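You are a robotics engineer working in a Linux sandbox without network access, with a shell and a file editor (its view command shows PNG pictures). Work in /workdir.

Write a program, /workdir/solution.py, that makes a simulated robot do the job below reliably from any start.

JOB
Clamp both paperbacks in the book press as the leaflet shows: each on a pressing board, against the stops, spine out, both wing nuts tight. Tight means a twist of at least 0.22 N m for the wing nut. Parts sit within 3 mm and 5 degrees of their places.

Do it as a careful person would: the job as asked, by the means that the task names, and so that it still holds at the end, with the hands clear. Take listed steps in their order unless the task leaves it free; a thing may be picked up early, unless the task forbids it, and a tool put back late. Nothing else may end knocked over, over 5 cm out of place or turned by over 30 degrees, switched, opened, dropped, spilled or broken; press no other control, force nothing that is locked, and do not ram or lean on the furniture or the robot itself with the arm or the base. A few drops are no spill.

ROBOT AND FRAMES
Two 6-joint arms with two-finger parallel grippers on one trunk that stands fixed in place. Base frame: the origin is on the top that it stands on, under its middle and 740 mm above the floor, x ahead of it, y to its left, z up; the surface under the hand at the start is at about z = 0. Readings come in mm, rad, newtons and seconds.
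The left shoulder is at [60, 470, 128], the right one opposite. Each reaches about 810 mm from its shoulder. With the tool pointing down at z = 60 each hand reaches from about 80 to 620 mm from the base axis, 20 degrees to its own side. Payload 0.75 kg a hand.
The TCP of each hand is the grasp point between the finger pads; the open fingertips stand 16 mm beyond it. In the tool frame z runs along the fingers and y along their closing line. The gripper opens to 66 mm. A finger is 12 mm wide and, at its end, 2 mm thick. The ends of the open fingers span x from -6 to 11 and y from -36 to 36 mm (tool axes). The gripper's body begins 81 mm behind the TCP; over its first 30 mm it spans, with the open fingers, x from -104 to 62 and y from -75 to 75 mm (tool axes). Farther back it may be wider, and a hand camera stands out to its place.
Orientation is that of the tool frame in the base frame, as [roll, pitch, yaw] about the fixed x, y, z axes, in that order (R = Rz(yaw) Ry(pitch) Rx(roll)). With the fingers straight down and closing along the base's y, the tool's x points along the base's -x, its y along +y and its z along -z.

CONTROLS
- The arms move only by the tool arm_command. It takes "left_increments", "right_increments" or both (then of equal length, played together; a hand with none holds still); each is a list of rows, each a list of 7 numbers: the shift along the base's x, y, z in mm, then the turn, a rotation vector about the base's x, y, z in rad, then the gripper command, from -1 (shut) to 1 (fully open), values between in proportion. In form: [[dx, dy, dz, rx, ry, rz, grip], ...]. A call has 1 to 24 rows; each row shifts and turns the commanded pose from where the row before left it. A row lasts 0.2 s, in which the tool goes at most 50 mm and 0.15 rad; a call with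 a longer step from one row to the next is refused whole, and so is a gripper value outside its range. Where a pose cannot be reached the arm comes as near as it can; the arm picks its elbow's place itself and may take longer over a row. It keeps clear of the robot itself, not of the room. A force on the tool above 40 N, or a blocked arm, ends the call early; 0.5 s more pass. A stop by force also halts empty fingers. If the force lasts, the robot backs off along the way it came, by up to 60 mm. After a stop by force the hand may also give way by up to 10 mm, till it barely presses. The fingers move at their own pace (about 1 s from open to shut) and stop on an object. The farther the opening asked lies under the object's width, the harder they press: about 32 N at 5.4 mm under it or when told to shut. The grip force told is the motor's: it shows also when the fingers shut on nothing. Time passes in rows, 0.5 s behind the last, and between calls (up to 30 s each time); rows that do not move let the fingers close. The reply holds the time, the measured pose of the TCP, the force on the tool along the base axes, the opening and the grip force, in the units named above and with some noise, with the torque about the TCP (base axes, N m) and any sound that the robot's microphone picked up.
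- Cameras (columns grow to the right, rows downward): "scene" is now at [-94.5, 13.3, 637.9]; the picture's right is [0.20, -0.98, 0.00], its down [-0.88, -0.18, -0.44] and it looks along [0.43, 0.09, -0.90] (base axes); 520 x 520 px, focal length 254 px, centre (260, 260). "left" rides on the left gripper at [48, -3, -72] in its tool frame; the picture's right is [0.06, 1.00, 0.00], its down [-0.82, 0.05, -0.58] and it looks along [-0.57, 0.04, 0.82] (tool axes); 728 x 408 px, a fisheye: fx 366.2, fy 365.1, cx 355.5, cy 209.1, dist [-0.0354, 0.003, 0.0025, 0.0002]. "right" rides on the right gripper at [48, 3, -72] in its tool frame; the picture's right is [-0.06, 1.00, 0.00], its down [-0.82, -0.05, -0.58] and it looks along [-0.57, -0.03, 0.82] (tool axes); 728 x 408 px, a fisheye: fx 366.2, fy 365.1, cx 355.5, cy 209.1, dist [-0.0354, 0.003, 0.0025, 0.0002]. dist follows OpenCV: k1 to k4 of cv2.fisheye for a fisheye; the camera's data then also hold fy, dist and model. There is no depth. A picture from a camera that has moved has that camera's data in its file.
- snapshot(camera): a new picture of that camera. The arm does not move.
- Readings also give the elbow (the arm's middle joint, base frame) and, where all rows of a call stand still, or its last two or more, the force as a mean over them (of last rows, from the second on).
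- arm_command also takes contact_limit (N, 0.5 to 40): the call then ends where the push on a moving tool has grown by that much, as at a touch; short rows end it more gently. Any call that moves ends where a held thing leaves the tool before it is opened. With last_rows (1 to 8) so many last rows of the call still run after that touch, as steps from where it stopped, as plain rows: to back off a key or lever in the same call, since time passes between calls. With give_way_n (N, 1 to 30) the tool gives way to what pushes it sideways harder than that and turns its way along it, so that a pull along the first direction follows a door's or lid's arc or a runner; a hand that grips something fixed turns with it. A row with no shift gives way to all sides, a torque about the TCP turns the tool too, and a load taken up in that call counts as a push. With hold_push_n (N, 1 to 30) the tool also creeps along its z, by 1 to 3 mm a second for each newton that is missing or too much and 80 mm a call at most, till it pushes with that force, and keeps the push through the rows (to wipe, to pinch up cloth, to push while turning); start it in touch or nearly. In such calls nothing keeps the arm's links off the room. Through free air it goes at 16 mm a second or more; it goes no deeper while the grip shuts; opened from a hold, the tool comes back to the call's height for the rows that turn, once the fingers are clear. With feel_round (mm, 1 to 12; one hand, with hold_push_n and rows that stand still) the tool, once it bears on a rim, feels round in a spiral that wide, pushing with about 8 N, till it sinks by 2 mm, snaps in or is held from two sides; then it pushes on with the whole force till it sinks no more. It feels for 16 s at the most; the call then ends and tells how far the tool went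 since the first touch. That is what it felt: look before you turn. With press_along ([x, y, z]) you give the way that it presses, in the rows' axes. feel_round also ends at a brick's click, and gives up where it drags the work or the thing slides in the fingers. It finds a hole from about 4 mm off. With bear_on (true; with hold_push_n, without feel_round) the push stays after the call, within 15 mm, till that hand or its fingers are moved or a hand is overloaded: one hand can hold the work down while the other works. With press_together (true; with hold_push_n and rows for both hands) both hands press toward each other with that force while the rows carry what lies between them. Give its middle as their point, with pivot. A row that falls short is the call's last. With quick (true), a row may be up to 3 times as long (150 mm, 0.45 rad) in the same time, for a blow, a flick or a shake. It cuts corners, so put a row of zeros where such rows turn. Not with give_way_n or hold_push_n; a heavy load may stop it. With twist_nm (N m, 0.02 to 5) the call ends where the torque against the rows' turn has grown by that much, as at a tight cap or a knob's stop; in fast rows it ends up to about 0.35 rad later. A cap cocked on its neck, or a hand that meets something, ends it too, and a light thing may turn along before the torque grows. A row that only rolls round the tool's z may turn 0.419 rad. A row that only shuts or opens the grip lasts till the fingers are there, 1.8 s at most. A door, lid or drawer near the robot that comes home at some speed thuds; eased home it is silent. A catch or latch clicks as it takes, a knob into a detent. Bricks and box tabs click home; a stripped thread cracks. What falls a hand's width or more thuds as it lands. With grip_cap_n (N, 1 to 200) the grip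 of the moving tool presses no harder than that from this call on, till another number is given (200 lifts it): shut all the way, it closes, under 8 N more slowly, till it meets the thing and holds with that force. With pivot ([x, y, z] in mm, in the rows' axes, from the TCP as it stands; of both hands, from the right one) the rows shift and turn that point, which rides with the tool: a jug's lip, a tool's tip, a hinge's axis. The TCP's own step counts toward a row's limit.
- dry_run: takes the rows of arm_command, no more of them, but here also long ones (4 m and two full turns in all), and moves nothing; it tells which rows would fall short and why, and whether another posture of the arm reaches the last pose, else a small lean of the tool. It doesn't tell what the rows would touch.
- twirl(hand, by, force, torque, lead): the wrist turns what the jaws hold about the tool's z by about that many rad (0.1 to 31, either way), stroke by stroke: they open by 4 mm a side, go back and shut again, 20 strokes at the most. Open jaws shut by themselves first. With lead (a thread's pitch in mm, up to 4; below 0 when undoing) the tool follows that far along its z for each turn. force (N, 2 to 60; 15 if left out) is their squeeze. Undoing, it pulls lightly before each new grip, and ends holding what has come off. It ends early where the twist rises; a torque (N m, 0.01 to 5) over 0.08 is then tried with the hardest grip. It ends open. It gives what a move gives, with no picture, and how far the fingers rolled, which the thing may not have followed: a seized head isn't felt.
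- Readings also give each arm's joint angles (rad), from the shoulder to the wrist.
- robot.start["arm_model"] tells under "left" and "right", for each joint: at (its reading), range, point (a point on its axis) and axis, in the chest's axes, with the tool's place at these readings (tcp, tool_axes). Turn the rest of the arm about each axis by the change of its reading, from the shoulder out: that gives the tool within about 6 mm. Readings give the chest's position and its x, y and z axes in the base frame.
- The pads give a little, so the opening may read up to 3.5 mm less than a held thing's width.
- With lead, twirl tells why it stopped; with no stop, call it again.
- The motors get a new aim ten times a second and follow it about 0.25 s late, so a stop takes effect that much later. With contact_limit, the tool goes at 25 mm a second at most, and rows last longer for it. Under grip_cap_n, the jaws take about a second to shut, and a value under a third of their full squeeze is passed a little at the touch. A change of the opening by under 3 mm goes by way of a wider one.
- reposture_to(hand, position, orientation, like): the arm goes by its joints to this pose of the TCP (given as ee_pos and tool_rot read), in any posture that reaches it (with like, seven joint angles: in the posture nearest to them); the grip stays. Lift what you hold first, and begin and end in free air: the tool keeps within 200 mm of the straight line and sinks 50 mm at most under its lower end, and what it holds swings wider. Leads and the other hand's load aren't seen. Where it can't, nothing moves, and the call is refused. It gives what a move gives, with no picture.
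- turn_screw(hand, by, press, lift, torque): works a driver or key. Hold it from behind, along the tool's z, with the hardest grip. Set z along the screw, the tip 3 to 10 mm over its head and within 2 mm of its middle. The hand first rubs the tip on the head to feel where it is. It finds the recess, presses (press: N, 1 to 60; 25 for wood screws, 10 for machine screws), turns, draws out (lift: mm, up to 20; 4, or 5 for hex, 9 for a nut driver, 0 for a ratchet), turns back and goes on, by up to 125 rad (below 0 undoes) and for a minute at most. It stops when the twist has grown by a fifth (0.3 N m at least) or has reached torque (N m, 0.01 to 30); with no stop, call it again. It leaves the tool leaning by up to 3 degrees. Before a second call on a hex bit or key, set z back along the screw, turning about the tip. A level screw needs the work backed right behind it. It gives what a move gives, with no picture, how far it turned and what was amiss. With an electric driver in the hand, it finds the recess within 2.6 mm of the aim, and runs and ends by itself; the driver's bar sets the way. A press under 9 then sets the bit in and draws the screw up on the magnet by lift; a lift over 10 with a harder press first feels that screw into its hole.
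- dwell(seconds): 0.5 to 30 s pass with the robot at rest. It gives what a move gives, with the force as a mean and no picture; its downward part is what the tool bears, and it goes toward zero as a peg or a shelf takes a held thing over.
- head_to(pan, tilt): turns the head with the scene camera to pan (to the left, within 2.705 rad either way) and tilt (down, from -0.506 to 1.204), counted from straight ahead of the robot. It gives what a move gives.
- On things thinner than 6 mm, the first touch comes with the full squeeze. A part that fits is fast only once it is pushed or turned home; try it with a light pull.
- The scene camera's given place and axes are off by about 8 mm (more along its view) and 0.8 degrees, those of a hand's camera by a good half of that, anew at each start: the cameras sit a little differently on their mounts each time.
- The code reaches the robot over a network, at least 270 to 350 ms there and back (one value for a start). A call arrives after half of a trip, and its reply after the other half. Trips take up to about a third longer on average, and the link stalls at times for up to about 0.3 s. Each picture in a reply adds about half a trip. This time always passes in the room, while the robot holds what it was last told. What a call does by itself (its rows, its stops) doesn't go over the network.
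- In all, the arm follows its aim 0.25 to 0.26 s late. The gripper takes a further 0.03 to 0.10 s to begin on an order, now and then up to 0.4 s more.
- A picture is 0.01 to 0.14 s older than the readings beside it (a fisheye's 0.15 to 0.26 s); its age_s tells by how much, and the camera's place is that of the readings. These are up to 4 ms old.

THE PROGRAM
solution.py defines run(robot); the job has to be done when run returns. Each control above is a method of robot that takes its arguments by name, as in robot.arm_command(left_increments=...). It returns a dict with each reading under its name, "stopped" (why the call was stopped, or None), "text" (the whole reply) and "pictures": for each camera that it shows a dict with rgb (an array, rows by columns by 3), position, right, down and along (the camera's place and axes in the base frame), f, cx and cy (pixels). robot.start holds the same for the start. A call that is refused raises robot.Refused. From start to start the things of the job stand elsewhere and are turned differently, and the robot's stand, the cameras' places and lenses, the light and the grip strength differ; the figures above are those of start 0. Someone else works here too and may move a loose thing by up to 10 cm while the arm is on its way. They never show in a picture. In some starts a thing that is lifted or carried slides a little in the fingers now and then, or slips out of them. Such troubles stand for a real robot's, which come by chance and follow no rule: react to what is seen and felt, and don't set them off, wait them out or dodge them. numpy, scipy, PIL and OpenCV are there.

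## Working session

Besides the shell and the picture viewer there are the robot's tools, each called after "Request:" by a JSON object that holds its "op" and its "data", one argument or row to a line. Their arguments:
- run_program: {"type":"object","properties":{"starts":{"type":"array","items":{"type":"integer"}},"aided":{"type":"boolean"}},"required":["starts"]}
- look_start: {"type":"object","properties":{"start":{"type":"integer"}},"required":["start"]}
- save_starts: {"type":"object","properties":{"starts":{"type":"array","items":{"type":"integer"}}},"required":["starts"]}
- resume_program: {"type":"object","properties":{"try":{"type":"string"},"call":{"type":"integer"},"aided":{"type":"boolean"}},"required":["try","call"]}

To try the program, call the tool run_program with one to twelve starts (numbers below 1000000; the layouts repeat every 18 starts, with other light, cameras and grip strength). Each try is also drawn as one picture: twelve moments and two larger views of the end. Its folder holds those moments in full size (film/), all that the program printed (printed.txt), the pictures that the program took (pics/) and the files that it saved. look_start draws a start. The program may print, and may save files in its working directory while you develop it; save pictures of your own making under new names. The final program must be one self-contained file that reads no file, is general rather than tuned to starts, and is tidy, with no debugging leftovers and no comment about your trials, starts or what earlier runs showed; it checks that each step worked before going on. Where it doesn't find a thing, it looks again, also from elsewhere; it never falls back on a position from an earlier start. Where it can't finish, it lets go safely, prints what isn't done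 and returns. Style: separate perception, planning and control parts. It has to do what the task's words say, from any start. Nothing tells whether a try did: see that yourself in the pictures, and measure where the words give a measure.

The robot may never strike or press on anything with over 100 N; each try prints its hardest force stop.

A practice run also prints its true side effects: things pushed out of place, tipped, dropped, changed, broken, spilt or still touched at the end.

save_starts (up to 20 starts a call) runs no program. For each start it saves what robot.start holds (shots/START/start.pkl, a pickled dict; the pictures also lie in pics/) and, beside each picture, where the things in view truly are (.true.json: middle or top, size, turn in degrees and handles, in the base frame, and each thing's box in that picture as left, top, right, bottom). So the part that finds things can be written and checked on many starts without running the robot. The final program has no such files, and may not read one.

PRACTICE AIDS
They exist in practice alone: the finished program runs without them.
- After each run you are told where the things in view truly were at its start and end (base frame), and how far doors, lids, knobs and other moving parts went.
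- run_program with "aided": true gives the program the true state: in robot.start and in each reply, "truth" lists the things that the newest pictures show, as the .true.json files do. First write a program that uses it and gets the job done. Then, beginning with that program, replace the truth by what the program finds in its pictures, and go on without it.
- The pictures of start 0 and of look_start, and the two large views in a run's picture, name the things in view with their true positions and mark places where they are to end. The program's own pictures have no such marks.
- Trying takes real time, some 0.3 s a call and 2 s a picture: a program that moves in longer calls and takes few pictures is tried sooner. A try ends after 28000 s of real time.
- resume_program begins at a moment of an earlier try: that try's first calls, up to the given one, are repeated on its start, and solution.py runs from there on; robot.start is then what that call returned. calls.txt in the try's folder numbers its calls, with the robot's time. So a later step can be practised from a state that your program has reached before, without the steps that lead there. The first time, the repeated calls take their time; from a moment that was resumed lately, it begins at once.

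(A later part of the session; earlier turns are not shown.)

```bash
cd /workdir && cat src/a_geom.py src/b_parts.py src/b2_things.py
```

```text
import collections
import functools
import itertools

import cv2
import numpy as np
from scipy.spatial.transform import Rotation

DEG = np.pi / 180
X, Y, Z = np.eye(3)
HANDS = ("left", "right")


# ============================================================================
# Geometry: poses are 4 x 4 matrices, lengths mm, angles rad
# ============================================================================

def shift(*vector):
    pose = np.eye(4)
    pose[:3, 3] = vector[0] if len(vector) == 1 else vector
    return pose


def turn(rotation_vector, about=(0, 0, 0)):
    pose = np.eye(4)
    pose[:3, :3] = cv2.Rodrigues(np.array(rotation_vector, float))[0]
    pose[:3, 3] = about - pose[:3, :3] @ about
    return pose


def from_axes(x, y, z, origin):
    pose = np.eye(4)
    pose[:3] = np.column_stack([x, y, z, origin])
    return pose


def inverse(pose):
    result = np.eye(4)
    result[:3, :3] = pose[:3, :3].T
    result[:3, 3] = -pose[:3, :3].T @ pose[:3, 3]
    return result


def carry(pose, points):
    return np.asarray(points, float) @ pose[:3, :3].T + pose[:3, 3]


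def rotation_of(pose):
    return Rotation.from_matrix(pose[:3, :3]).as_rotvec()


def from_twist(twist):
    return shift(twist[:3]) @ turn(twist[3:])


def to_twist(pose):
    return np.concatenate([pose[:3, 3], rotation_of(pose)])


def adjoint(pose):
    """Matrix that takes a twist from a pose's own frame to its parent's."""
    result = np.zeros((6, 6))
    result[:3, :3] = result[3:, 3:] = pose[:3, :3]
    result[:3, 3:] = np.cross(pose[:3, 3], pose[:3, :3].T).T
    return result


def spread(mm, degrees, frame=None):
    """Covariance of a twist with these deviations along and about a frame's axes."""
    sigma = np.concatenate([np.broadcast_to(mm, 3), np.broadcast_to(degrees, 3) * DEG])
    root = np.diag(sigma) if frame is None else adjoint(frame) * sigma
    return root @ root.T


def unit(vectors):
    vectors = np.asarray(vectors, float)
    return vectors / np.maximum(np.linalg.norm(vectors, axis=-1, keepdims=True), 1e-9)


def wrap(angle, period=2 * np.pi):
    return (angle + period / 2) % period - period / 2


def yaw_of(pose):
    return np.arctan2(pose[1, 0], pose[0, 0])


def flat(x, y, z, yaw):
    return shift(x, y, z) @ turn(yaw * Z)


def levelled(pose, height=None):
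    return flat(pose[0, 3], pose[1, 3], pose[2, 3] if height is None else height, yaw_of(pose))


def angle_between(a, b):
    return np.arccos(np.clip(unit(a) @ unit(b), -1, 1))


def blend(a, b, share):
    """The pose that share of the straight way from a to b."""
    pose = turn(share * rotation_of(b @ inverse(a))) @ a
    pose[:3, 3] = (1 - share) * a[:3, 3] + share * b[:3, 3]
    return pose


def separation(a, b):
    """Distance and angle between two poses."""
    return np.linalg.norm(a[:3, 3] - b[:3, 3]), np.linalg.norm(rotation_of(a @ inverse(b)))


def pointing(origin, closing, along):
    """The tool pose whose fingers point along one direction and close along another."""
    return from_axes(np.cross(closing, along), closing, along, origin)


# ============================================================================
# The things of the job and the robot's hand, each in its own frame
# ============================================================================

class Shape:
    """Edge samples to match with pictures, and boxes that stand for the solid.

    A row of edges holds a point, the tangent, the normals of the two faces, whether
    the edge shows only as an outline, and whether it borders the shape's colour.
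    """

    def __init__(self, colour=None, step=5.0):
        self.colour, self.step = colour, step
        self.edges, self.boxes = np.zeros((0, 14)), np.zeros((0, 2, 3))

    def line(self, a, b, one, other, smooth=False, tinted=True):
        a, b = np.array(a, float), np.array(b, float)
        count = max(1, round(np.linalg.norm(b - a) / self.step))
        points = a + np.outer((np.arange(count) + 0.5) / count, b - a)
        rest = np.tile([*unit(b - a), *one, *other, smooth, tinted], (count, 1))
        self.edges = np.vstack([self.edges, np.hstack([points, rest])])

    def border(self, a, b, face, outward, tinted=True):
        """An edge that is an outline from wherever the face is seen."""
        self.line(a, b, face, 0.1 * np.asarray(outward) - face, tinted=tinted)

    def prism(self, outline, low, high, frame=np.eye(4), tinted=True, foot=True):
        up = frame[:3, 2]
        bottom, top = (carry(frame, [(x, y, z) for x, y in outline]) for z in (low, high))
        sides = np.cross(unit(top - np.roll(top, 1, axis=0)), up)
        for i in range(len(outline)):
            self.line(top[i - 1], top[i], up, sides[i], tinted=tinted)
            if foot:
                self.line(bottom[i - 1], bottom[i], -up, sides[i], tinted=tinted)
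            corner = np.cross(sides[i - 1], sides[i]) @ up
            if corner > 0:
                self.line(bottom[i - 1], top[i - 1], sides[i - 1], sides[i], corner < 0.55, tinted)

    def solid(self, one, other):
        self.boxes = np.vstack([self.boxes, [np.sort([one, other], axis=0)]])

    def block(self, one, other, **options):
        (x0, y0, z0), (x1, y1, z1) = np.sort([one, other], axis=0)
        self.prism([(x0, y0), (x1, y0), (x1, y1), (x0, y1)], z0, z1, **options)
        self.solid(one, other)

    def rod(self, x, y, radius, low, high, **options):
        self.prism(circle(x, y, radius), low, high, **options)
        for a, b in ((0.92, 0.38), (0.38, 0.92), (0.7, 0.7)):
            self.solid((x - a * radius, y - b * radius, low), (x + a * radius, y + b * radius, high))

    def hole(self, x, y, radius, height, facing=Z):
        rim = circle(x, y, radius)
        for i in range(len(rim)):
            self.line((*rim[i - 1], height), (*rim[i], height), facing, facing, tinted=False)

    def hull(self):
        """Points along the edges of the boxes."""
        points = []
        for low, high in self.boxes:
            ticks = [np.linspace(a, b, int((b - a) / 14) + 2) for a, b in zip(low, high)]
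            grid = np.array(list(itertools.product(*ticks)))
            points.append(grid[(np.isclose(grid, low) | np.isclose(grid, high)).sum(1) >= 2])
        return np.vstack(points)

    def bounds(self):
        return np.array([self.boxes[:, 0].min(0), self.boxes[:, 1].max(0)])


def circle(x, y, radius, count=20):
    angles = np.arange(count) * 2 * np.pi / count
    return np.column_stack([x + radius * 1.008 * np.cos(angles), y + radius * 1.008 * np.sin(angles)])


def rounded(corners, radii):
    """The outline through right-angled corners, each rounded off."""
    corners, outline = np.array(corners, float), []
    for i, (corner, radius) in enumerate(zip(corners, radii)):
        back, ahead = unit(corners[i - 1] - corner), unit(corners[(i + 1) % len(corners)] - corner)
        outline += [corner + radius * (back * (1 - np.sin(t)) + ahead * (1 - np.cos(t)))
                    for t in np.linspace(0, np.pi / 2, 4)]
    return outline


STUD_X, STUD_TOP, THREAD_END, STOP_Y, BED = 90.0, 134.0, 102.0, 47.0, 50.0
BOARD_THICK, PLATEN_THICK, BOOK_LENGTH, BOOK_WIDTH = 9.0, 16.0, 148.0, 105.0
BOOK_THICK = {"green": 20.0, "pink": 17.0}
HANDLE_TOP, NUT_SPAN = 42.0, 43.0
FINGERTIP = 16.0


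def press_shape():
    """The origin is on the table between the studs; y points to the stops."""
    shape = Shape("blue")
    shape.block((-120.2, -44, 23.7), (120.2, 62, BED - 1.7))
    for side in (-1, 1):
        shape.block((side * 86.5, -70, 0), (side * 115, 70, 23.7), tinted=False)
        shape.rod(side * STUD_X, 0, 3.9, BED, STUD_TOP - 1, tinted=False, foot=False)
        shape.hole(side * STUD_X, 0, 3, STUD_TOP)
        shape.rod(side * 45, STOP_Y + 5, 4.8, BED, 111, foot=False)
    return shape


def eared_shape(colour, thickness):
    """A plate with an ear at each end and a hole in each ear; the origin is under its middle."""
    shape = Shape(colour)
    half = [(76, -44), (76, -20), (116, -20), (116, 20), (76, 20), (76, 44)]
    shape.prism(rounded(half + [(-x, -y) for x, y in half], (4, 3, 8, 8, 3, 4) * 2), 0, thickness)
    shape.solid((-75, -43, 0), (75, 43, thickness))
    shape.solid((-114, -19, 0), (114, 19, thickness))
    for side in (-1, 1):
        shape.hole(side * STUD_X, 0, 4.7, thickness)
        shape.hole(side * STUD_X, 0, 4.7, 0, -Z)
    return shape


def platen_shape():
    shape = eared_shape("blue", PLATEN_THICK)
    shape.block((-54.5, -9.7, PLATEN_THICK), (54.5, 9.7, HANDLE_TOP), foot=False, tinted=False)
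    return shape


def book_shape(colour):
    """The origin is in the middle; the spine faces -y and the front cover +z."""
    shape = Shape(colour)
    half = np.array([BOOK_LENGTH, BOOK_WIDTH, BOOK_THICK[colour]]) / 2
    shape.block(-half, half)
    return shape


def nut_shape():
    """The origin is under the hub; the wings stand along x."""
    shape = Shape("brass", 1.8)
    shape.rod(0, 0, 7.95, 0, 11.6)
    shape.hole(0, 0, 4.25, 11.6)
    shape.hole(0, 0, 4.25, 0, -Z)
    wing = [(7.8, 2.9), (16.1, 6.0), (21.5, 14.3), (21.5, 21.2), (18.3, 24), (13.3, 24), (7.8, 11.7)]
    for side in (-1, 1):
        shape.prism(wing, -2, 2, from_axes(side * X, Z, -side * Y, 0 * Z))
        shape.solid((side * 12.5, -2, 13), (side * 21, 2, 22))
        shape.solid((side * 7, -2, 6), (side * 16, 2, 13))
    return shape


def leaflet_shape():
    """A sheet that leans back on its stand and faces -y."""
    shape = Shape()
    for low in range(0, 265, 38):
        shape.solid((-210, low / 2 - 100, low), (210, 96, low + 38))
    return shape


def leaflet_marks(across, up):
    """Points on the leaflet that lie so far from the middle of each of its nine drawings."""
    cells = [(x + across, y + up, 0) for x in (-135, 0, 135) for y in (46, 129, 212)]
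    return carry(shift(0, -96, 0) @ turn(63 * DEG * X), cells)


MOUNTS = {"left": from_twist([47.3, -2.8, -71.1, -0.4901, -0.4617, 1.4598]),
          "right": from_twist([47.6, 2.9, -72.1, -0.4691, -0.4980, 1.5748])}
FINGER = np.array([(7.29, 0.53, 16.0), (-2.61, 0.53, 16.0), (-24.26, 6.29, -46.2), (7.29, 2.91, 16.0),
                   (15.72, 21.12, -26.2), (17.6, 25.4, -37.2), (25, 26.4, -45.2), (27, 26.4, -56), (22, 6.3, -60),
                   (-30, 7, -70), (-24, 27, -60)])


def on_finger(points, gap, side):
    return (np.asarray(points) + gap / 2 * Y) * (1, side, 1)


def fingers_shape(gap):
    """The outline of the fingers as the hand's own camera sees it, in the tool frame."""
    shape = Shape("finger", 2.0)
    for side in (-1, 1):
        corners = on_finger(FINGER, gap, side)
        for a, b, outward in ((0, 1, Z), (1, 2, -side * Y), (0, 3, Z), (3, 4, side * Y), (4, 5, side * Y)):
            shape.border(corners[a], corners[b], unit(MOUNTS["left"][:3, 3] - corners[a]), outward)
        window = on_finger([(7.76, 6.88, -39.2), (9.15, 6.88, -44.4), (19.14, 6.88, -54.7)], gap, side)
        for a, b in zip(window, window[1:]):
            shape.border(a, b, unit(MOUNTS["left"][:3, 3] - a), Z, tinted=False)
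    return shape


@functools.cache
def hand_shape(gap):
    """The room that a hand takes, in the tool frame."""
    shape = Shape()
    steps = (16, 10, 2, -8, -20, -36, -81)
    for side, (front, back) in itertools.product((-1, 1), zip(steps, steps[1:])):
        depth = min(FINGERTIP - back, 60)
        shape.solid(*on_finger([(-3 - 0.35 * depth, 0, back), (7.5 + 0.2 * depth, 3 + 0.44 * depth, front)], gap, side))
    shape.solid((-40, -75, -125), (40, 75, -81))
    shape.solid((-104, -30, -150), (62, 30, -81))
    shape.solid((34, -22, -81), (62, 22, -62))
    shape.solid((-36, -36, -235), (36, 36, -111))
    return shape


def forearm_shape(length):
    shape = Shape()
    shape.solid((-32, -36, -30), (32, 36, length + 20))
    return shape


def body_shape(shoulders):
    """The camera's mast and the feet of the arms, in the base frame."""
    shape = Shape()
    shape.solid((-46, -46, 0), (46, 46, 45))
    shape.solid((-40, -24, 45), (24, 24, 720))
    for x, y, z in shoulders:
        shape.rod(x, y, 100, 0, z + 20)
    return shape


Grasp = collections.namedtuple("Grasp", "pose width opening cost")
STANDING = turn(-np.pi / 2 * X)


class Thing:
    """Something on the table, with the poses that it may rest in and the ways to grasp it."""

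    def __init__(self, name, shape, rests=(), grasps=()):
        self.name, self.shape, self.rests, self.grasps = name, shape, rests, grasps


def grasps_at(point, closing, along, leans, depth, width, spare, cost=0.0, sides=(1, -1)):
    """Grasps that meet a point at a depth behind the fingertips and lean about the closing line."""
    return [Grasp(pointing(point, side * closing, along) @ turn(lean * DEG * Y) @ shift(-2.3 * (depth < 6), 0, depth - FINGERTIP),
                  width, min(width + spare, 66), cost + abs(lean) / 20)
            for side in sides for lean in leans]


def make_board():
    grasps = [grasp for end in (-1, 1) for grasp in grasps_at((end * 91, 0, 4.5), -end * Y, -Z, [0], 5.9, 40, 16, sides=[1])]
    return Thing("pressing board", eared_shape("board", BOARD_THICK), [shift(0, 0, 0)], grasps)


def make_platen():
    return Thing("platen", platen_shape(), [shift(0, 0, 0)], grasps_at((0, 0, 36), Y, -Z, range(-30, 31, 10), 16, 20, 30))


def make_book(colour):
    grasps = grasps_at((0, -BOOK_WIDTH / 2, 0), Z, Y, range(-45, 46, 15), 16, BOOK_THICK[colour], 26)
    return Thing(f"{colour} paperback", book_shape(colour), [shift(0, 0, BOOK_WIDTH / 2) @ STANDING], grasps)


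def make_nut():
    """The first two grasps hold the wings' tips with the nut on the tool's axis."""
    grasps = grasps_at((0, 0, 18), X, -Z, [0], 11, NUT_SPAN, 17)
    grasps += grasps_at((0, 0, 18), X, -Z, (-30, -15, 15, 30), 9, NUT_SPAN, 17, 1.0)
    grasps += grasps_at((0, 0, 18), X, -Z, (-90, -80, 80, 90), 2.5, NUT_SPAN, 14, 1.0)
    grasps += grasps_at((0, 0, 8), Y, -Z, (-30, -15, 0, 15, 30), 4, 16, 18)
    return Thing("wing nut", nut_shape(), [shift(0, 0, 0), shift(0, 0, 12.5) @ turn(117 * DEG * X)], grasps)
```

```bash
cd /workdir && cat src/c_vision.py src/e_world.py
```

```text
# ============================================================================
# Perception: matching shapes with pictures
# ============================================================================

# A colour runs from pale to deep in log(red / green) and log(blue / green), against the table's,
# within a width; then come the middle and the width of its log(brightness).
COLOURS = {
    "blue": ((-0.20, 0.28), (-0.60, 0.55), 0.08, -0.7, 1.6),
    "green": ((-0.28, -0.27), (-0.42, -0.45), 0.13, -0.7, 1.6),
    "pink": ((0.24, 0.07), (0.42, 0.12), 0.075, -0.5, 1.6),
    "board": ((0.21, -0.34), (0.30, -0.50), 0.08, -0.1, 0.6),
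    "brass": ((0.22, -0.9), (0.50, -1.9), 0.2, -0.9, 1.8),
    "finger": ((0.0, 0.0), (0.0, 0.1), 0.3, -2.2, 0.9),
    "table": ((0.01, -0.01), (-0.02, 0.04), 0.06, -0.1, 0.38),
}


def log_colours(rgb):
    red, green, blue = np.moveaxis(np.log(cv2.GaussianBlur(np.float32(rgb), (0, 0), 0.6) + 4), 2, 0)
    return np.dstack([red - green, blue - green, green])


def table_colour(rgb):
    """The commonest bright and nearly grey colour."""
    colours = log_colours(rgb)[::3, ::3].reshape(-1, 3)
    colours = colours[np.abs(colours[:, :2]).max(1) < 0.25]
    return np.median(colours[colours[:, 2] >= np.percentile(colours[:, 2], 75)], axis=0)


class Picture:
    """A camera picture with its lens."""

    def __init__(self, data, white):
        self.data, self.image = data, np.float32(data["rgb"])
        self.colours = log_colours(data["rgb"]) - white
        self.focal = np.array([data["f"], data.get("fy", data["f"])])
        self.centre = np.array([data["cx"], data["cy"]])
        rows, columns = np.indices(self.image.shape[:2])
        self.clear = np.float32(np.hypot(columns - self.centre[0], rows - self.centre[1]) < 375)
        self.clear[:4] = self.clear[-4:] = self.clear[:, :4] = self.clear[:, -4:] = 0
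        self.memory = {}

    @property
    def given_pose(self):
        u, _, vt = np.linalg.svd(np.column_stack([self.data[axis] for axis in ("right", "down", "along")]))
        return from_axes(*(u @ vt).T, self.data["position"])

    def stretch(self, angle):
        return np.polyval([*self.data["dist"][::-1], 1], angle ** 2)

    def project(self, points):
        if "dist" in self.data:
            off = np.hypot(points[..., 0], points[..., 1]) + 1e-9
            angle = np.minimum(np.arctan2(off, points[..., 2]), 1.7)
            scale = angle * self.stretch(angle) / off
        else:
            scale = 1 / np.maximum(points[..., 2], 1)
        return points[..., :2] * scale[..., None] * self.focal + self.centre

    def ray(self, pixel):
        plane = (pixel - self.centre) / self.focal
        off = np.linalg.norm(plane)
        angle = np.arctan(off)
        for _ in range(8 if "dist" in self.data else 0):
            angle = off / self.stretch(angle)
        return np.append(np.sin(angle) * unit(plane), np.cos(angle))

    @staticmethod
    def sample(image, pixels):
        layout = pixels.shape[:-1] + image.shape[2:]
        if not pixels.size:
            return np.zeros(layout)
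        return cv2.remap(image, np.float32(pixels).reshape(len(pixels), -1, 2), None, cv2.INTER_LINEAR).reshape(layout)

    def cover(self, points):
        """Leaves out what lies behind the convex body with these corners."""
        pairs = np.array(list(itertools.combinations(points, 2)))
        between = np.linspace(pairs[:, 0], pairs[:, 1], 5).reshape(-1, 3)
        outline = cv2.convexHull(np.int32(np.round(self.project(between))))
        cv2.fillConvexPoly(self.clear, outline, 0)
        cv2.polylines(self.clear, [outline], True, 0, 9)

    def tint(self, colour):
        """How well each pixel has this colour, from 0 to 1."""
        if colour not in self.memory:
            pale, deep, width, brightness, latitude = COLOURS[colour]
            off, run = self.colours[..., :2] - pale, np.subtract(deep, pale)
            off -= np.clip(off @ run / (run @ run), 0, 1)[..., None] * run
            distance = (off ** 2).sum(2) / width ** 2 + ((self.colours[..., 2] - brightness) / latitude) ** 2
            self.memory[colour] = np.float32(1 / (1 + (distance / 1.6) ** 3))
        return self.memory[colour]

    def slopes(self, colour, blur):
        """The colour's gradient at a scale, 1 on a clean border, and whether the pixel counts."""
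        if (colour, blur) not in self.memory:
            weight, smooth = (cv2.GaussianBlur(layer, (0, 0), blur) for layer in (self.clear, self.tint(colour) * self.clear))
            down, across = np.gradient(smooth / np.maximum(weight, 0.02))
            layers = np.dstack([2.5 * blur * across, 2.5 * blur * down, np.ones_like(down)])
            self.memory[colour, blur] = np.float32(layers * self.clear[..., None])
        return self.memory[colour, blur]


def screened(points, eye, boxes, slack):
    """Which points lie behind one of the boxes, as seen from the eye."""
    way = eye - points
    way = np.where(np.abs(way) < 1e-9, 1e-9, way)[:, None]
    a, b = (boxes[:, 0] + slack - points[:, None]) / way, (boxes[:, 1] - slack - points[:, None]) / way
    enter, leave = np.minimum(a, b).max(2), np.maximum(a, b).min(2)
    return ((enter < leave) & (leave > 0) & (enter < 1)).any(1)


class Sighting:
    """The edges that a shape shows at a pose in the camera's frame, and how they move with it."""

    def __init__(self, picture, shape, pose, screens=(), outline_only=False):
        self.picture, self.shape, self.pose = picture, shape, pose
        eye, edges = inverse(pose)[:3, 3], shape.edges
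        view = unit(eye - edges[:, :3])
        one, other = (edges[:, 6:9] * view).sum(1), (edges[:, 9:12] * view).sum(1)
        outline = one * other < 0
        keep = np.where(edges[:, 12] > 0, outline, np.maximum(one, other) > 0.05)
        outline &= edges[:, 13] > 0
        keep &= outline | (not outline_only)
        keep[keep] = ~screened(edges[keep, :3], eye, shape.boxes, 0.4)
        for screen, place in screens:
            there = inverse(place)
            keep[keep] = ~screened(carry(there @ pose, edges[keep, :3]), there[:3, 3], screen.boxes, 0.2)
        edges, self.outline = edges[keep], outline[keep]
        nudges = [shift(0, 0, 0)] + [from_twist(step) for step in np.diag([1e-2] * 3 + [1e-4] * 3)]
        self.pixels, *moved = picture.project(np.array([carry(pose @ nudge, edges[:, :3]) for nudge in nudges]))
        self.motion = np.stack(moved - self.pixels, axis=2) / ([1e-2] * 3 + [1e-4] * 3)
        self.along = unit((self.motion[..., :3] * edges[:, None, 3:6]).sum(2))
        outward = (self.motion[..., :3] * (edges[:, None, 6:9] + edges[:, None, 9:12])).sum(2)
        self.normals = self.along[:, ::-1] * (1, -1)
        self.normals *= np.where((self.normals * outward).sum(1) < 0, -1, 1)[:, None]
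        self.rates = (self.motion * self.normals[..., None]).sum(1)
        self.clear = picture.sample(picture.clear, self.pixels) > 0.9

    def span(self, root):
        """By how many pixels the edges move under twists with this root of their covariance."""
        return np.sqrt(((self.rates @ root) ** 2).sum(1).mean())

    def contrast(self, twists, blur):
        """For each twist, the evidence that the colour ends at the outline."""
        chosen = np.flatnonzero(self.outline)[::self.outline.sum() // 110 + 1]
        moves = (np.float32(twists) @ np.float32(self.motion[chosen].reshape(-1, 6).T)).reshape(len(twists), -1, 2)
        slopes = self.picture.sample(self.picture.slopes(self.shape.colour, blur), moves + np.float32(self.pixels[chosen]))
        weights = np.column_stack([-self.normals[chosen], np.full(len(chosen), -0.1)])
        return slopes.reshape(len(twists), -1) @ np.float32(weights.ravel()) / max(len(chosen), 1)

    def steepness(self, places):
        """How fast the picture changes across each edge sample, at places half a pixel apart."""
        lines = self.pixels[:, None] + np.r_[places[0] - 0.5, places, places[-1] + 0.5][:, None] * self.normals[:, None]
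        profile = sum(self.picture.sample(self.picture.image, lines + side * self.along[:, None]) for side in (-1.5, 0, 1.5)) / 3
        return np.linalg.norm(profile[:, 2:] - profile[:, :-2], axis=2), self.picture.sample(self.picture.clear, lines[:, 1:-1]) > 0.9

    def offsets(self, reach):
        """For each edge sample, how far off the likeliest edge lies in the picture, and its strength."""
        places = np.arange(-2 * reach - 0.5, 2 * reach + 0.6, 0.5)
        steep, clear = self.steepness(places)
        before, here, after, places = steep[:, :-2], steep[:, 1:-1], steep[:, 2:], places[1:-1]
        peaks = (here >= before) & (here > after) & clear[:, 1:-1]
        merit = peaks * here / (here + 25) * np.exp(-0.5 * (places / reach) ** 2)
        best = np.arange(len(merit)), merit.argmax(1)
        bend = np.minimum(before[best] - 2 * here[best] + after[best], -1e-6)
        offsets = places[best[1]] + 0.5 * np.clip(0.5 * (before[best] - after[best]) / bend, -1, 1)
        return offsets, np.clip((here[best] - 3) / 12, 0, 1) * (merit[best] > 0) * self.clear


def anneal(merit, span, count):
    """The best of random draws from a unit normal that close in till they move the picture by about a pixel."""
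    generator, best, scale = np.random.default_rng(0), np.zeros((1, 6)), 1.0
    while True:
        draws = np.vstack([best, best[generator.integers(len(best), size=count)] + scale * generator.normal(size=(count, 6))])
        merits = merit(draws, span * scale) - 0.003 * (draws ** 2).sum(1)
        best = draws[np.argsort(-merits)[:max(4, count // 100)]]
        if span * scale < 2.5:
            return merits.max(), best[0]
        scale /= 2


def search(picture, shape, pose, covariance, screens=(), count=2400):
    """The pose within the covariance whose outline follows the shape's colour best."""
    sighting, root = Sighting(picture, shape, pose, screens, True), np.linalg.cholesky(covariance)
    if len(sighting.pixels) < 6:
        return -1.0, pose
    size = np.abs(np.linalg.det(np.cov(sighting.pixels.T))) ** 0.25

    def merit(draws, span):
        return sighting.contrast(draws @ root.T, 2 ** int(np.log2(np.clip(min(span, size) / 2.5, 1, 16))))

    best, draw = anneal(merit, sighting.span(root), count)
    return best, pose @ from_twist(root @ draw)


def align(picture, shape, pose, covariance, screens=()):
    """The pose a few pixels off at which the most edges of any colour lie under the shape's."""
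    sighting, root = Sighting(picture, shape, pose, screens), np.linalg.cholesky(covariance)
    if sighting.clear.sum() < 6:
        return pose
    root = root * min(1, 6 / sighting.span(root))
    steep, clear = sighting.steepness(np.arange(-20, 20.1, 0.5))
    edges = np.float32(np.where(clear, steep / (steep + 10), 0.3)[sighting.clear])
    rates = np.float32(sighting.rates[sighting.clear] @ root)

    def merit(draws, span):
        columns = np.clip(np.float32(2 * draws) @ rates.T + 40.5, 0, 80).astype(int)
        return cv2.blur(edges, (2 * int(span / 2) + 1, 1))[np.arange(len(edges)), columns].mean(1)

    return pose @ from_twist(root @ anneal(merit, sighting.span(root), 1200)[1])


class Fit:
    """A shape's pose refined on the picture's edges, with what the picture says about it."""

    def __init__(self, picture, shape, pose, expected, covariance, screens=(), reaches=(4, 3, 2, 2, 1.5, 1.5, 1.2)):
        stiffness = np.linalg.inv(covariance)
        for reach in reaches:
            sighting = Sighting(picture, shape, pose, screens)
            offsets, strength = sighting.offsets(reach)
            pull, step = stiffness @ to_twist(inverse(pose) @ expected), np.zeros(6)
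            strength = strength * 2.5 * min(1, 80 / max(strength.sum(), 1))
            for _ in range(4):
                misses = offsets - sighting.rates @ step
                weights = strength / (1 + (2 * misses / reach) ** 2) ** 2
                self.information = sighting.rates.T @ (sighting.rates * weights[:, None])
                step = np.linalg.solve(self.information + stiffness, sighting.rates.T @ (weights * offsets) + pull)
            pose = pose @ from_twist(step)
        self.pose, self.gradient = pose, sighting.rates.T @ (weights * (offsets - sighting.rates @ step))
        self.surprise = to_twist(inverse(pose) @ expected) @ stiffness @ to_twist(inverse(pose) @ expected)
        self.count = int(sighting.clear.sum())
        self.share = ((np.abs(misses) < 1) & (strength > 0.2 * strength.max(initial=1e-6))).sum() / max(self.count, 1)
        self.contrast = 0.0
        border = sighting.outline & sighting.clear
        if shape.colour and border.any():
            inside, outside = (picture.sample(picture.tint(shape.colour), sighting.pixels[border] + side * sighting.normals[border])
                               for side in (-1.8, 1.8))
            self.contrast = float((inside - outside).mean())
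        self.merit, self.support = self.share * self.contrast, self.count * (self.share - 0.5)
        self.good = self.count >= 20 and self.share > 0.55 and self.contrast > 0.12


def match(picture, shape, expected, covariance, screens=()):
    """Finds a shape about its expected pose in the camera's frame."""
    _, pose = search(picture, shape, expected, covariance, screens)
    _, pose = search(picture, shape, pose, covariance / 16, screens, 800)
    starts = [pose, align(picture, shape, pose, covariance, screens), align(picture, shape, expected, covariance, screens)]
    fits = [Fit(picture, shape, start, expected, covariance, screens) for start in starts]
    return max(fits, key=lambda fit: (fit.good, fit.support - fit.surprise))


def blobs(picture, camera, shape, height, most):
    """Places at a height over the table where the picture has much of a shape's colour."""
    size = np.sort(np.ptp(shape.bounds, axis=0))[1] * picture.focal[0] / (camera[2, 3] * 1.3)
    density = cv2.GaussianBlur(picture.tint(shape.colour) * picture.clear, (0, 0), max(1.5, size / 3))
    window = np.ones((2 * int(size / 2) + 5,) * 2)
    peaks = np.argwhere((density == cv2.dilate(density, window)) & (density > 0.06))
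    places = []
    for row, column in peaks[np.argsort(-density[tuple(peaks.T)])]:
        ray = camera[:3, :3] @ picture.ray(np.array([column, row]))
        place = camera[:3, 3] + ray * (height - camera[2, 3]) / min(ray[2], -1e-3)
        if 40 < place[0] < 760 and abs(place[1]) < 680:
            places.append(place)
    return places[:most]


def discover(picture, camera, shape, rests, screens=(), most=8):
    """Fits of a shape that lies anywhere in view in one of these resting poses, the best first."""
    middle, trials = shape.bounds.mean(0), []
    size = np.linalg.norm(np.ptp(shape.bounds, axis=0))
    for rest in rests:
        centre = carry(rest, middle)
        doubt = spread((size / 10, size / 10, 4), (1, 1, 7), inverse(rest) @ shift(centre))
        for place, yaw in itertools.product(blobs(picture, camera, shape, centre[2], most), np.arange(0, 360, 20) * DEG):
            pose = inverse(camera) @ shift(place) @ turn(yaw * Z) @ shift(-centre) @ rest
            trials.append((*search(picture, shape, pose, doubt, screens, 250), doubt))
    fits, tried = [], []
    for _, pose, doubt in sorted(trials, key=lambda trial: -trial[0]):
        gaps = [separation(pose, other) for other in tried]
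        if len(tried) < 12 and all(distance > size / 8 or angle > 0.5 for distance, angle in gaps):
            tried.append(pose)
            fits.append(match(picture, shape, pose, doubt / 2, screens))
    return sorted(fits, key=lambda fit: -fit.merit)


def title_first(picture, pose):
    """A book's pose in the camera's frame, turned over if the title on its spine isn't at the -x end."""
    spine = np.array([[(end * x, -BOOK_WIDTH / 2, z) for x in range(8, 53, 2) for z in (-2, 0, 2)] for end in (-1, 1)])
    busy = picture.sample(np.float32(picture.colours[..., 2]), picture.project(carry(pose, spine))).std(1)
    return pose if busy[0] > busy[1] else pose @ turn(np.pi * Y)


def find_leaflet(picture, camera):
    """The pose of a sheet with three rows of three dark drawings, or None."""
    brightness = np.float32(picture.colours[..., 2])
    darkness = cv2.morphologyEx(brightness, cv2.MORPH_BLACKHAT, np.ones((25, 25)))
    ink = cv2.GaussianBlur(np.clip(darkness / 0.4, 0, 1), (0, 0), 1.5)
    places = np.array(list(itertools.product(range(300, 800, 8), range(-500, 500, 8), [0])))
    marks = np.vstack([leaflet_marks(0, 0), leaflet_marks(-52, -22), leaflet_marks(52, -22)])
    best, found = 0.62, None
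    for yaw in np.arange(-150, -29, 5) * DEG:
        points = carry(inverse(camera), places[:, None] + carry(turn(yaw * Z), marks))
        seen = picture.sample(ink, picture.project(points))
        merit = seen[:, :9].mean(1) - seen[:, 9:].mean(1)
        if merit.max() > best:
            best, found = merit.max(), flat(*places[merit.argmax()], yaw)
    return found


# ============================================================================
# Perception: one estimate of the things and of the arms' and cameras' errors
# ============================================================================

class World:
    """A Kalman filter over poses. Each error is a twist in the frame of its own pose.

    A hand's true pose is that of its joint readings plus constant offsets, moved by
    a slack that changes as the arm moves. The pose of a thing that a hand or the press
    carries is kept in the carrier's frame.
    """

    SLACK = spread(0.9, 0.22)
    PICTURE = spread(0.15, 0.12)

    def __init__(self, drives):
        self.drives, self.values, self.slots, self.covariance = drives, {}, {}, np.zeros((0, 0))
        self.carrier, self.last = {}, {}
        self.put("scene", np.eye(4), spread((8, 8, 14), 0.9))
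        for hand, drive in drives.items():
            self.put((hand, "offsets"), np.zeros(6), np.diag(np.array([0.8, 1.0, 1.2, 2.2, 2.0, 3.0]) * DEG) ** 2)
            self.put((hand, "slack"), np.eye(4), self.SLACK)
            self.put((hand, "mount"), MOUNTS[hand], spread(4.5, 0.5))
            self.last[hand] = drive.arm.tool(drive.joints)

    @property
    def things(self):
        return [key for key in self.values if isinstance(key, Thing)]

    def put(self, key, value, covariance):
        """Sets a value afresh, with no ties to the others."""
        if key not in self.slots:
            self.slots[key] = slice(len(self.covariance), len(self.covariance) + 6)
            self.covariance = np.pad(self.covariance, (0, 6))
        slot = self.slots[key]
        self.covariance[slot] = self.covariance[:, slot] = 0
        self.values[key], self.covariance[slot, slot] = value, covariance

    def doubt(self, key, covariance):
        self.covariance[self.slots[key], self.slots[key]] += covariance

    def upright(self, thing, mm, degrees):
        """A covariance along and about the base's axes at a thing's middle, in the thing's frame."""
        pose = self.pose(thing)
        return spread(mm, degrees, inverse(pose) @ shift(carry(pose, thing.shape.bounds.mean(0))))

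    def catch_up(self):
        """Lets the slack of each hand fade and renew with the way that it has gone."""
        for hand, drive in self.drives.items():
            now, key = drive.arm.tool(drive.joints), (hand, "slack")
            distance, angle = separation(now, self.last[hand])
            kept = np.exp(-distance / 120 - angle / 0.6)
            self.values[key], self.last[hand] = from_twist(kept * to_twist(self.values[key])), now
            self.covariance[self.slots[key]] *= kept
            self.covariance[:, self.slots[key]] *= kept
            self.doubt(key, (1 - kept ** 2) * self.SLACK + (distance > 0) * spread(0.25, 0.05))

    def tool(self, hand):
        self.catch_up()
        drive = self.drives[hand]
        return drive.arm.tool(drive.joints + self.values[hand, "offsets"]) @ self.values[hand, "slack"]

    def joints_for(self, hand, poses):
        """The joint readings at which the tool truly has these poses, and the reach left over."""
        joints, spare = self.drives[hand].arm.solve(np.asarray(poses) @ inverse(self.values[hand, "slack"]))
        return joints - self.values[hand, "offsets"], spare

    def pose(self, thing):
        """Where a thing, or the tool of a named hand, is in the base frame."""
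        if thing in HANDS:
            return self.tool(thing)
        return self.pose(self.carrier[thing]) @ self.values[thing] if thing in self.carrier else self.values[thing]

    def held(self, hand):
        return next((thing for thing, carrier in self.carrier.items() if carrier == hand), None)

    def holder(self, thing):
        return self.carrier[thing] if self.carrier.get(thing) in HANDS else None

    def place(self, thing, pose, mm, degrees, carrier=None):
        """Takes a thing to be at a pose in the base frame, or in that of its carrier."""
        self.carrier.pop(thing, None)
        if carrier:
            self.carrier[thing] = carrier
        self.put(thing, pose, np.zeros((6, 6)))
        self.doubt(thing, self.upright(thing, mm, degrees))

    def forget(self, thing):
        self.carrier.pop(thing, None)
        self.values.pop(thing, None)

    def effect(self, key, pose):
        """How the errors move a pose whose own error has this key, as base-frame twists."""
        rates = np.zeros((6, len(self.covariance)))
        rates[:, self.slots[key]] = adjoint(pose)
        return rates

    def effects(self, thing):
        """How all errors move a thing or a named hand's tool."""
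        if thing in HANDS:
            drive, rates = self.drives[thing], self.effect((thing, "slack"), self.tool(thing))
            rates[:, self.slots[thing, "offsets"]] = drive.arm.screws(drive.joints + self.values[thing, "offsets"])
            return rates
        return self.effect(thing, self.pose(thing)) + (self.effects(self.carrier[thing]) if thing in self.carrier else 0)

    def camera(self, name, picture):
        if name == "scene":
            return picture.given_pose @ self.values[name]
        return self.tool(name) @ self.values[name, "mount"]

    def relation(self, name, picture, thing):
        """A thing's pose in a camera's frame, and how the errors move it in its own frame."""
        camera, pose = self.camera(name, picture), self.pose(thing)
        rates = self.effect(name, camera) if name == "scene" else self.effect((name, "mount"), camera) + self.effects(name)
        return inverse(camera) @ pose, adjoint(inverse(pose)) @ (self.effects(thing) - rates)

    def weigh(self, fit, relation):
        """The fit's pull on the errors, its gain, and how unlikely it is."""
        expected, rates = relation
        prior = rates @ self.covariance @ rates.T + self.PICTURE
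        gain = np.linalg.inv(np.eye(6) + fit.information @ prior)
        pull = gain @ (fit.information @ to_twist(inverse(expected) @ fit.pose) + fit.gradient)
        return pull, gain @ fit.information, pull @ prior @ pull

    def absorb(self, fit, name, picture, thing):
        """Takes in the fit of a thing, or of a named hand's fingers."""
        total = np.zeros(len(self.covariance))
        for _ in range(3):
            expected, rates = self.relation(name, picture, thing)
            pull, gain, _ = self.weigh(fit, (expected, rates))
            step = self.covariance @ rates.T @ (pull + gain @ rates @ total) - total
            total += step
            for key, value in self.values.items():
                part = step[self.slots[key]]
                self.values[key] = value + part if value.ndim == 1 else value @ from_twist(part)
        shared = self.covariance @ rates.T
        self.covariance -= shared @ gain @ shared.T
        self.covariance = (self.covariance + self.covariance.T) / 2
```

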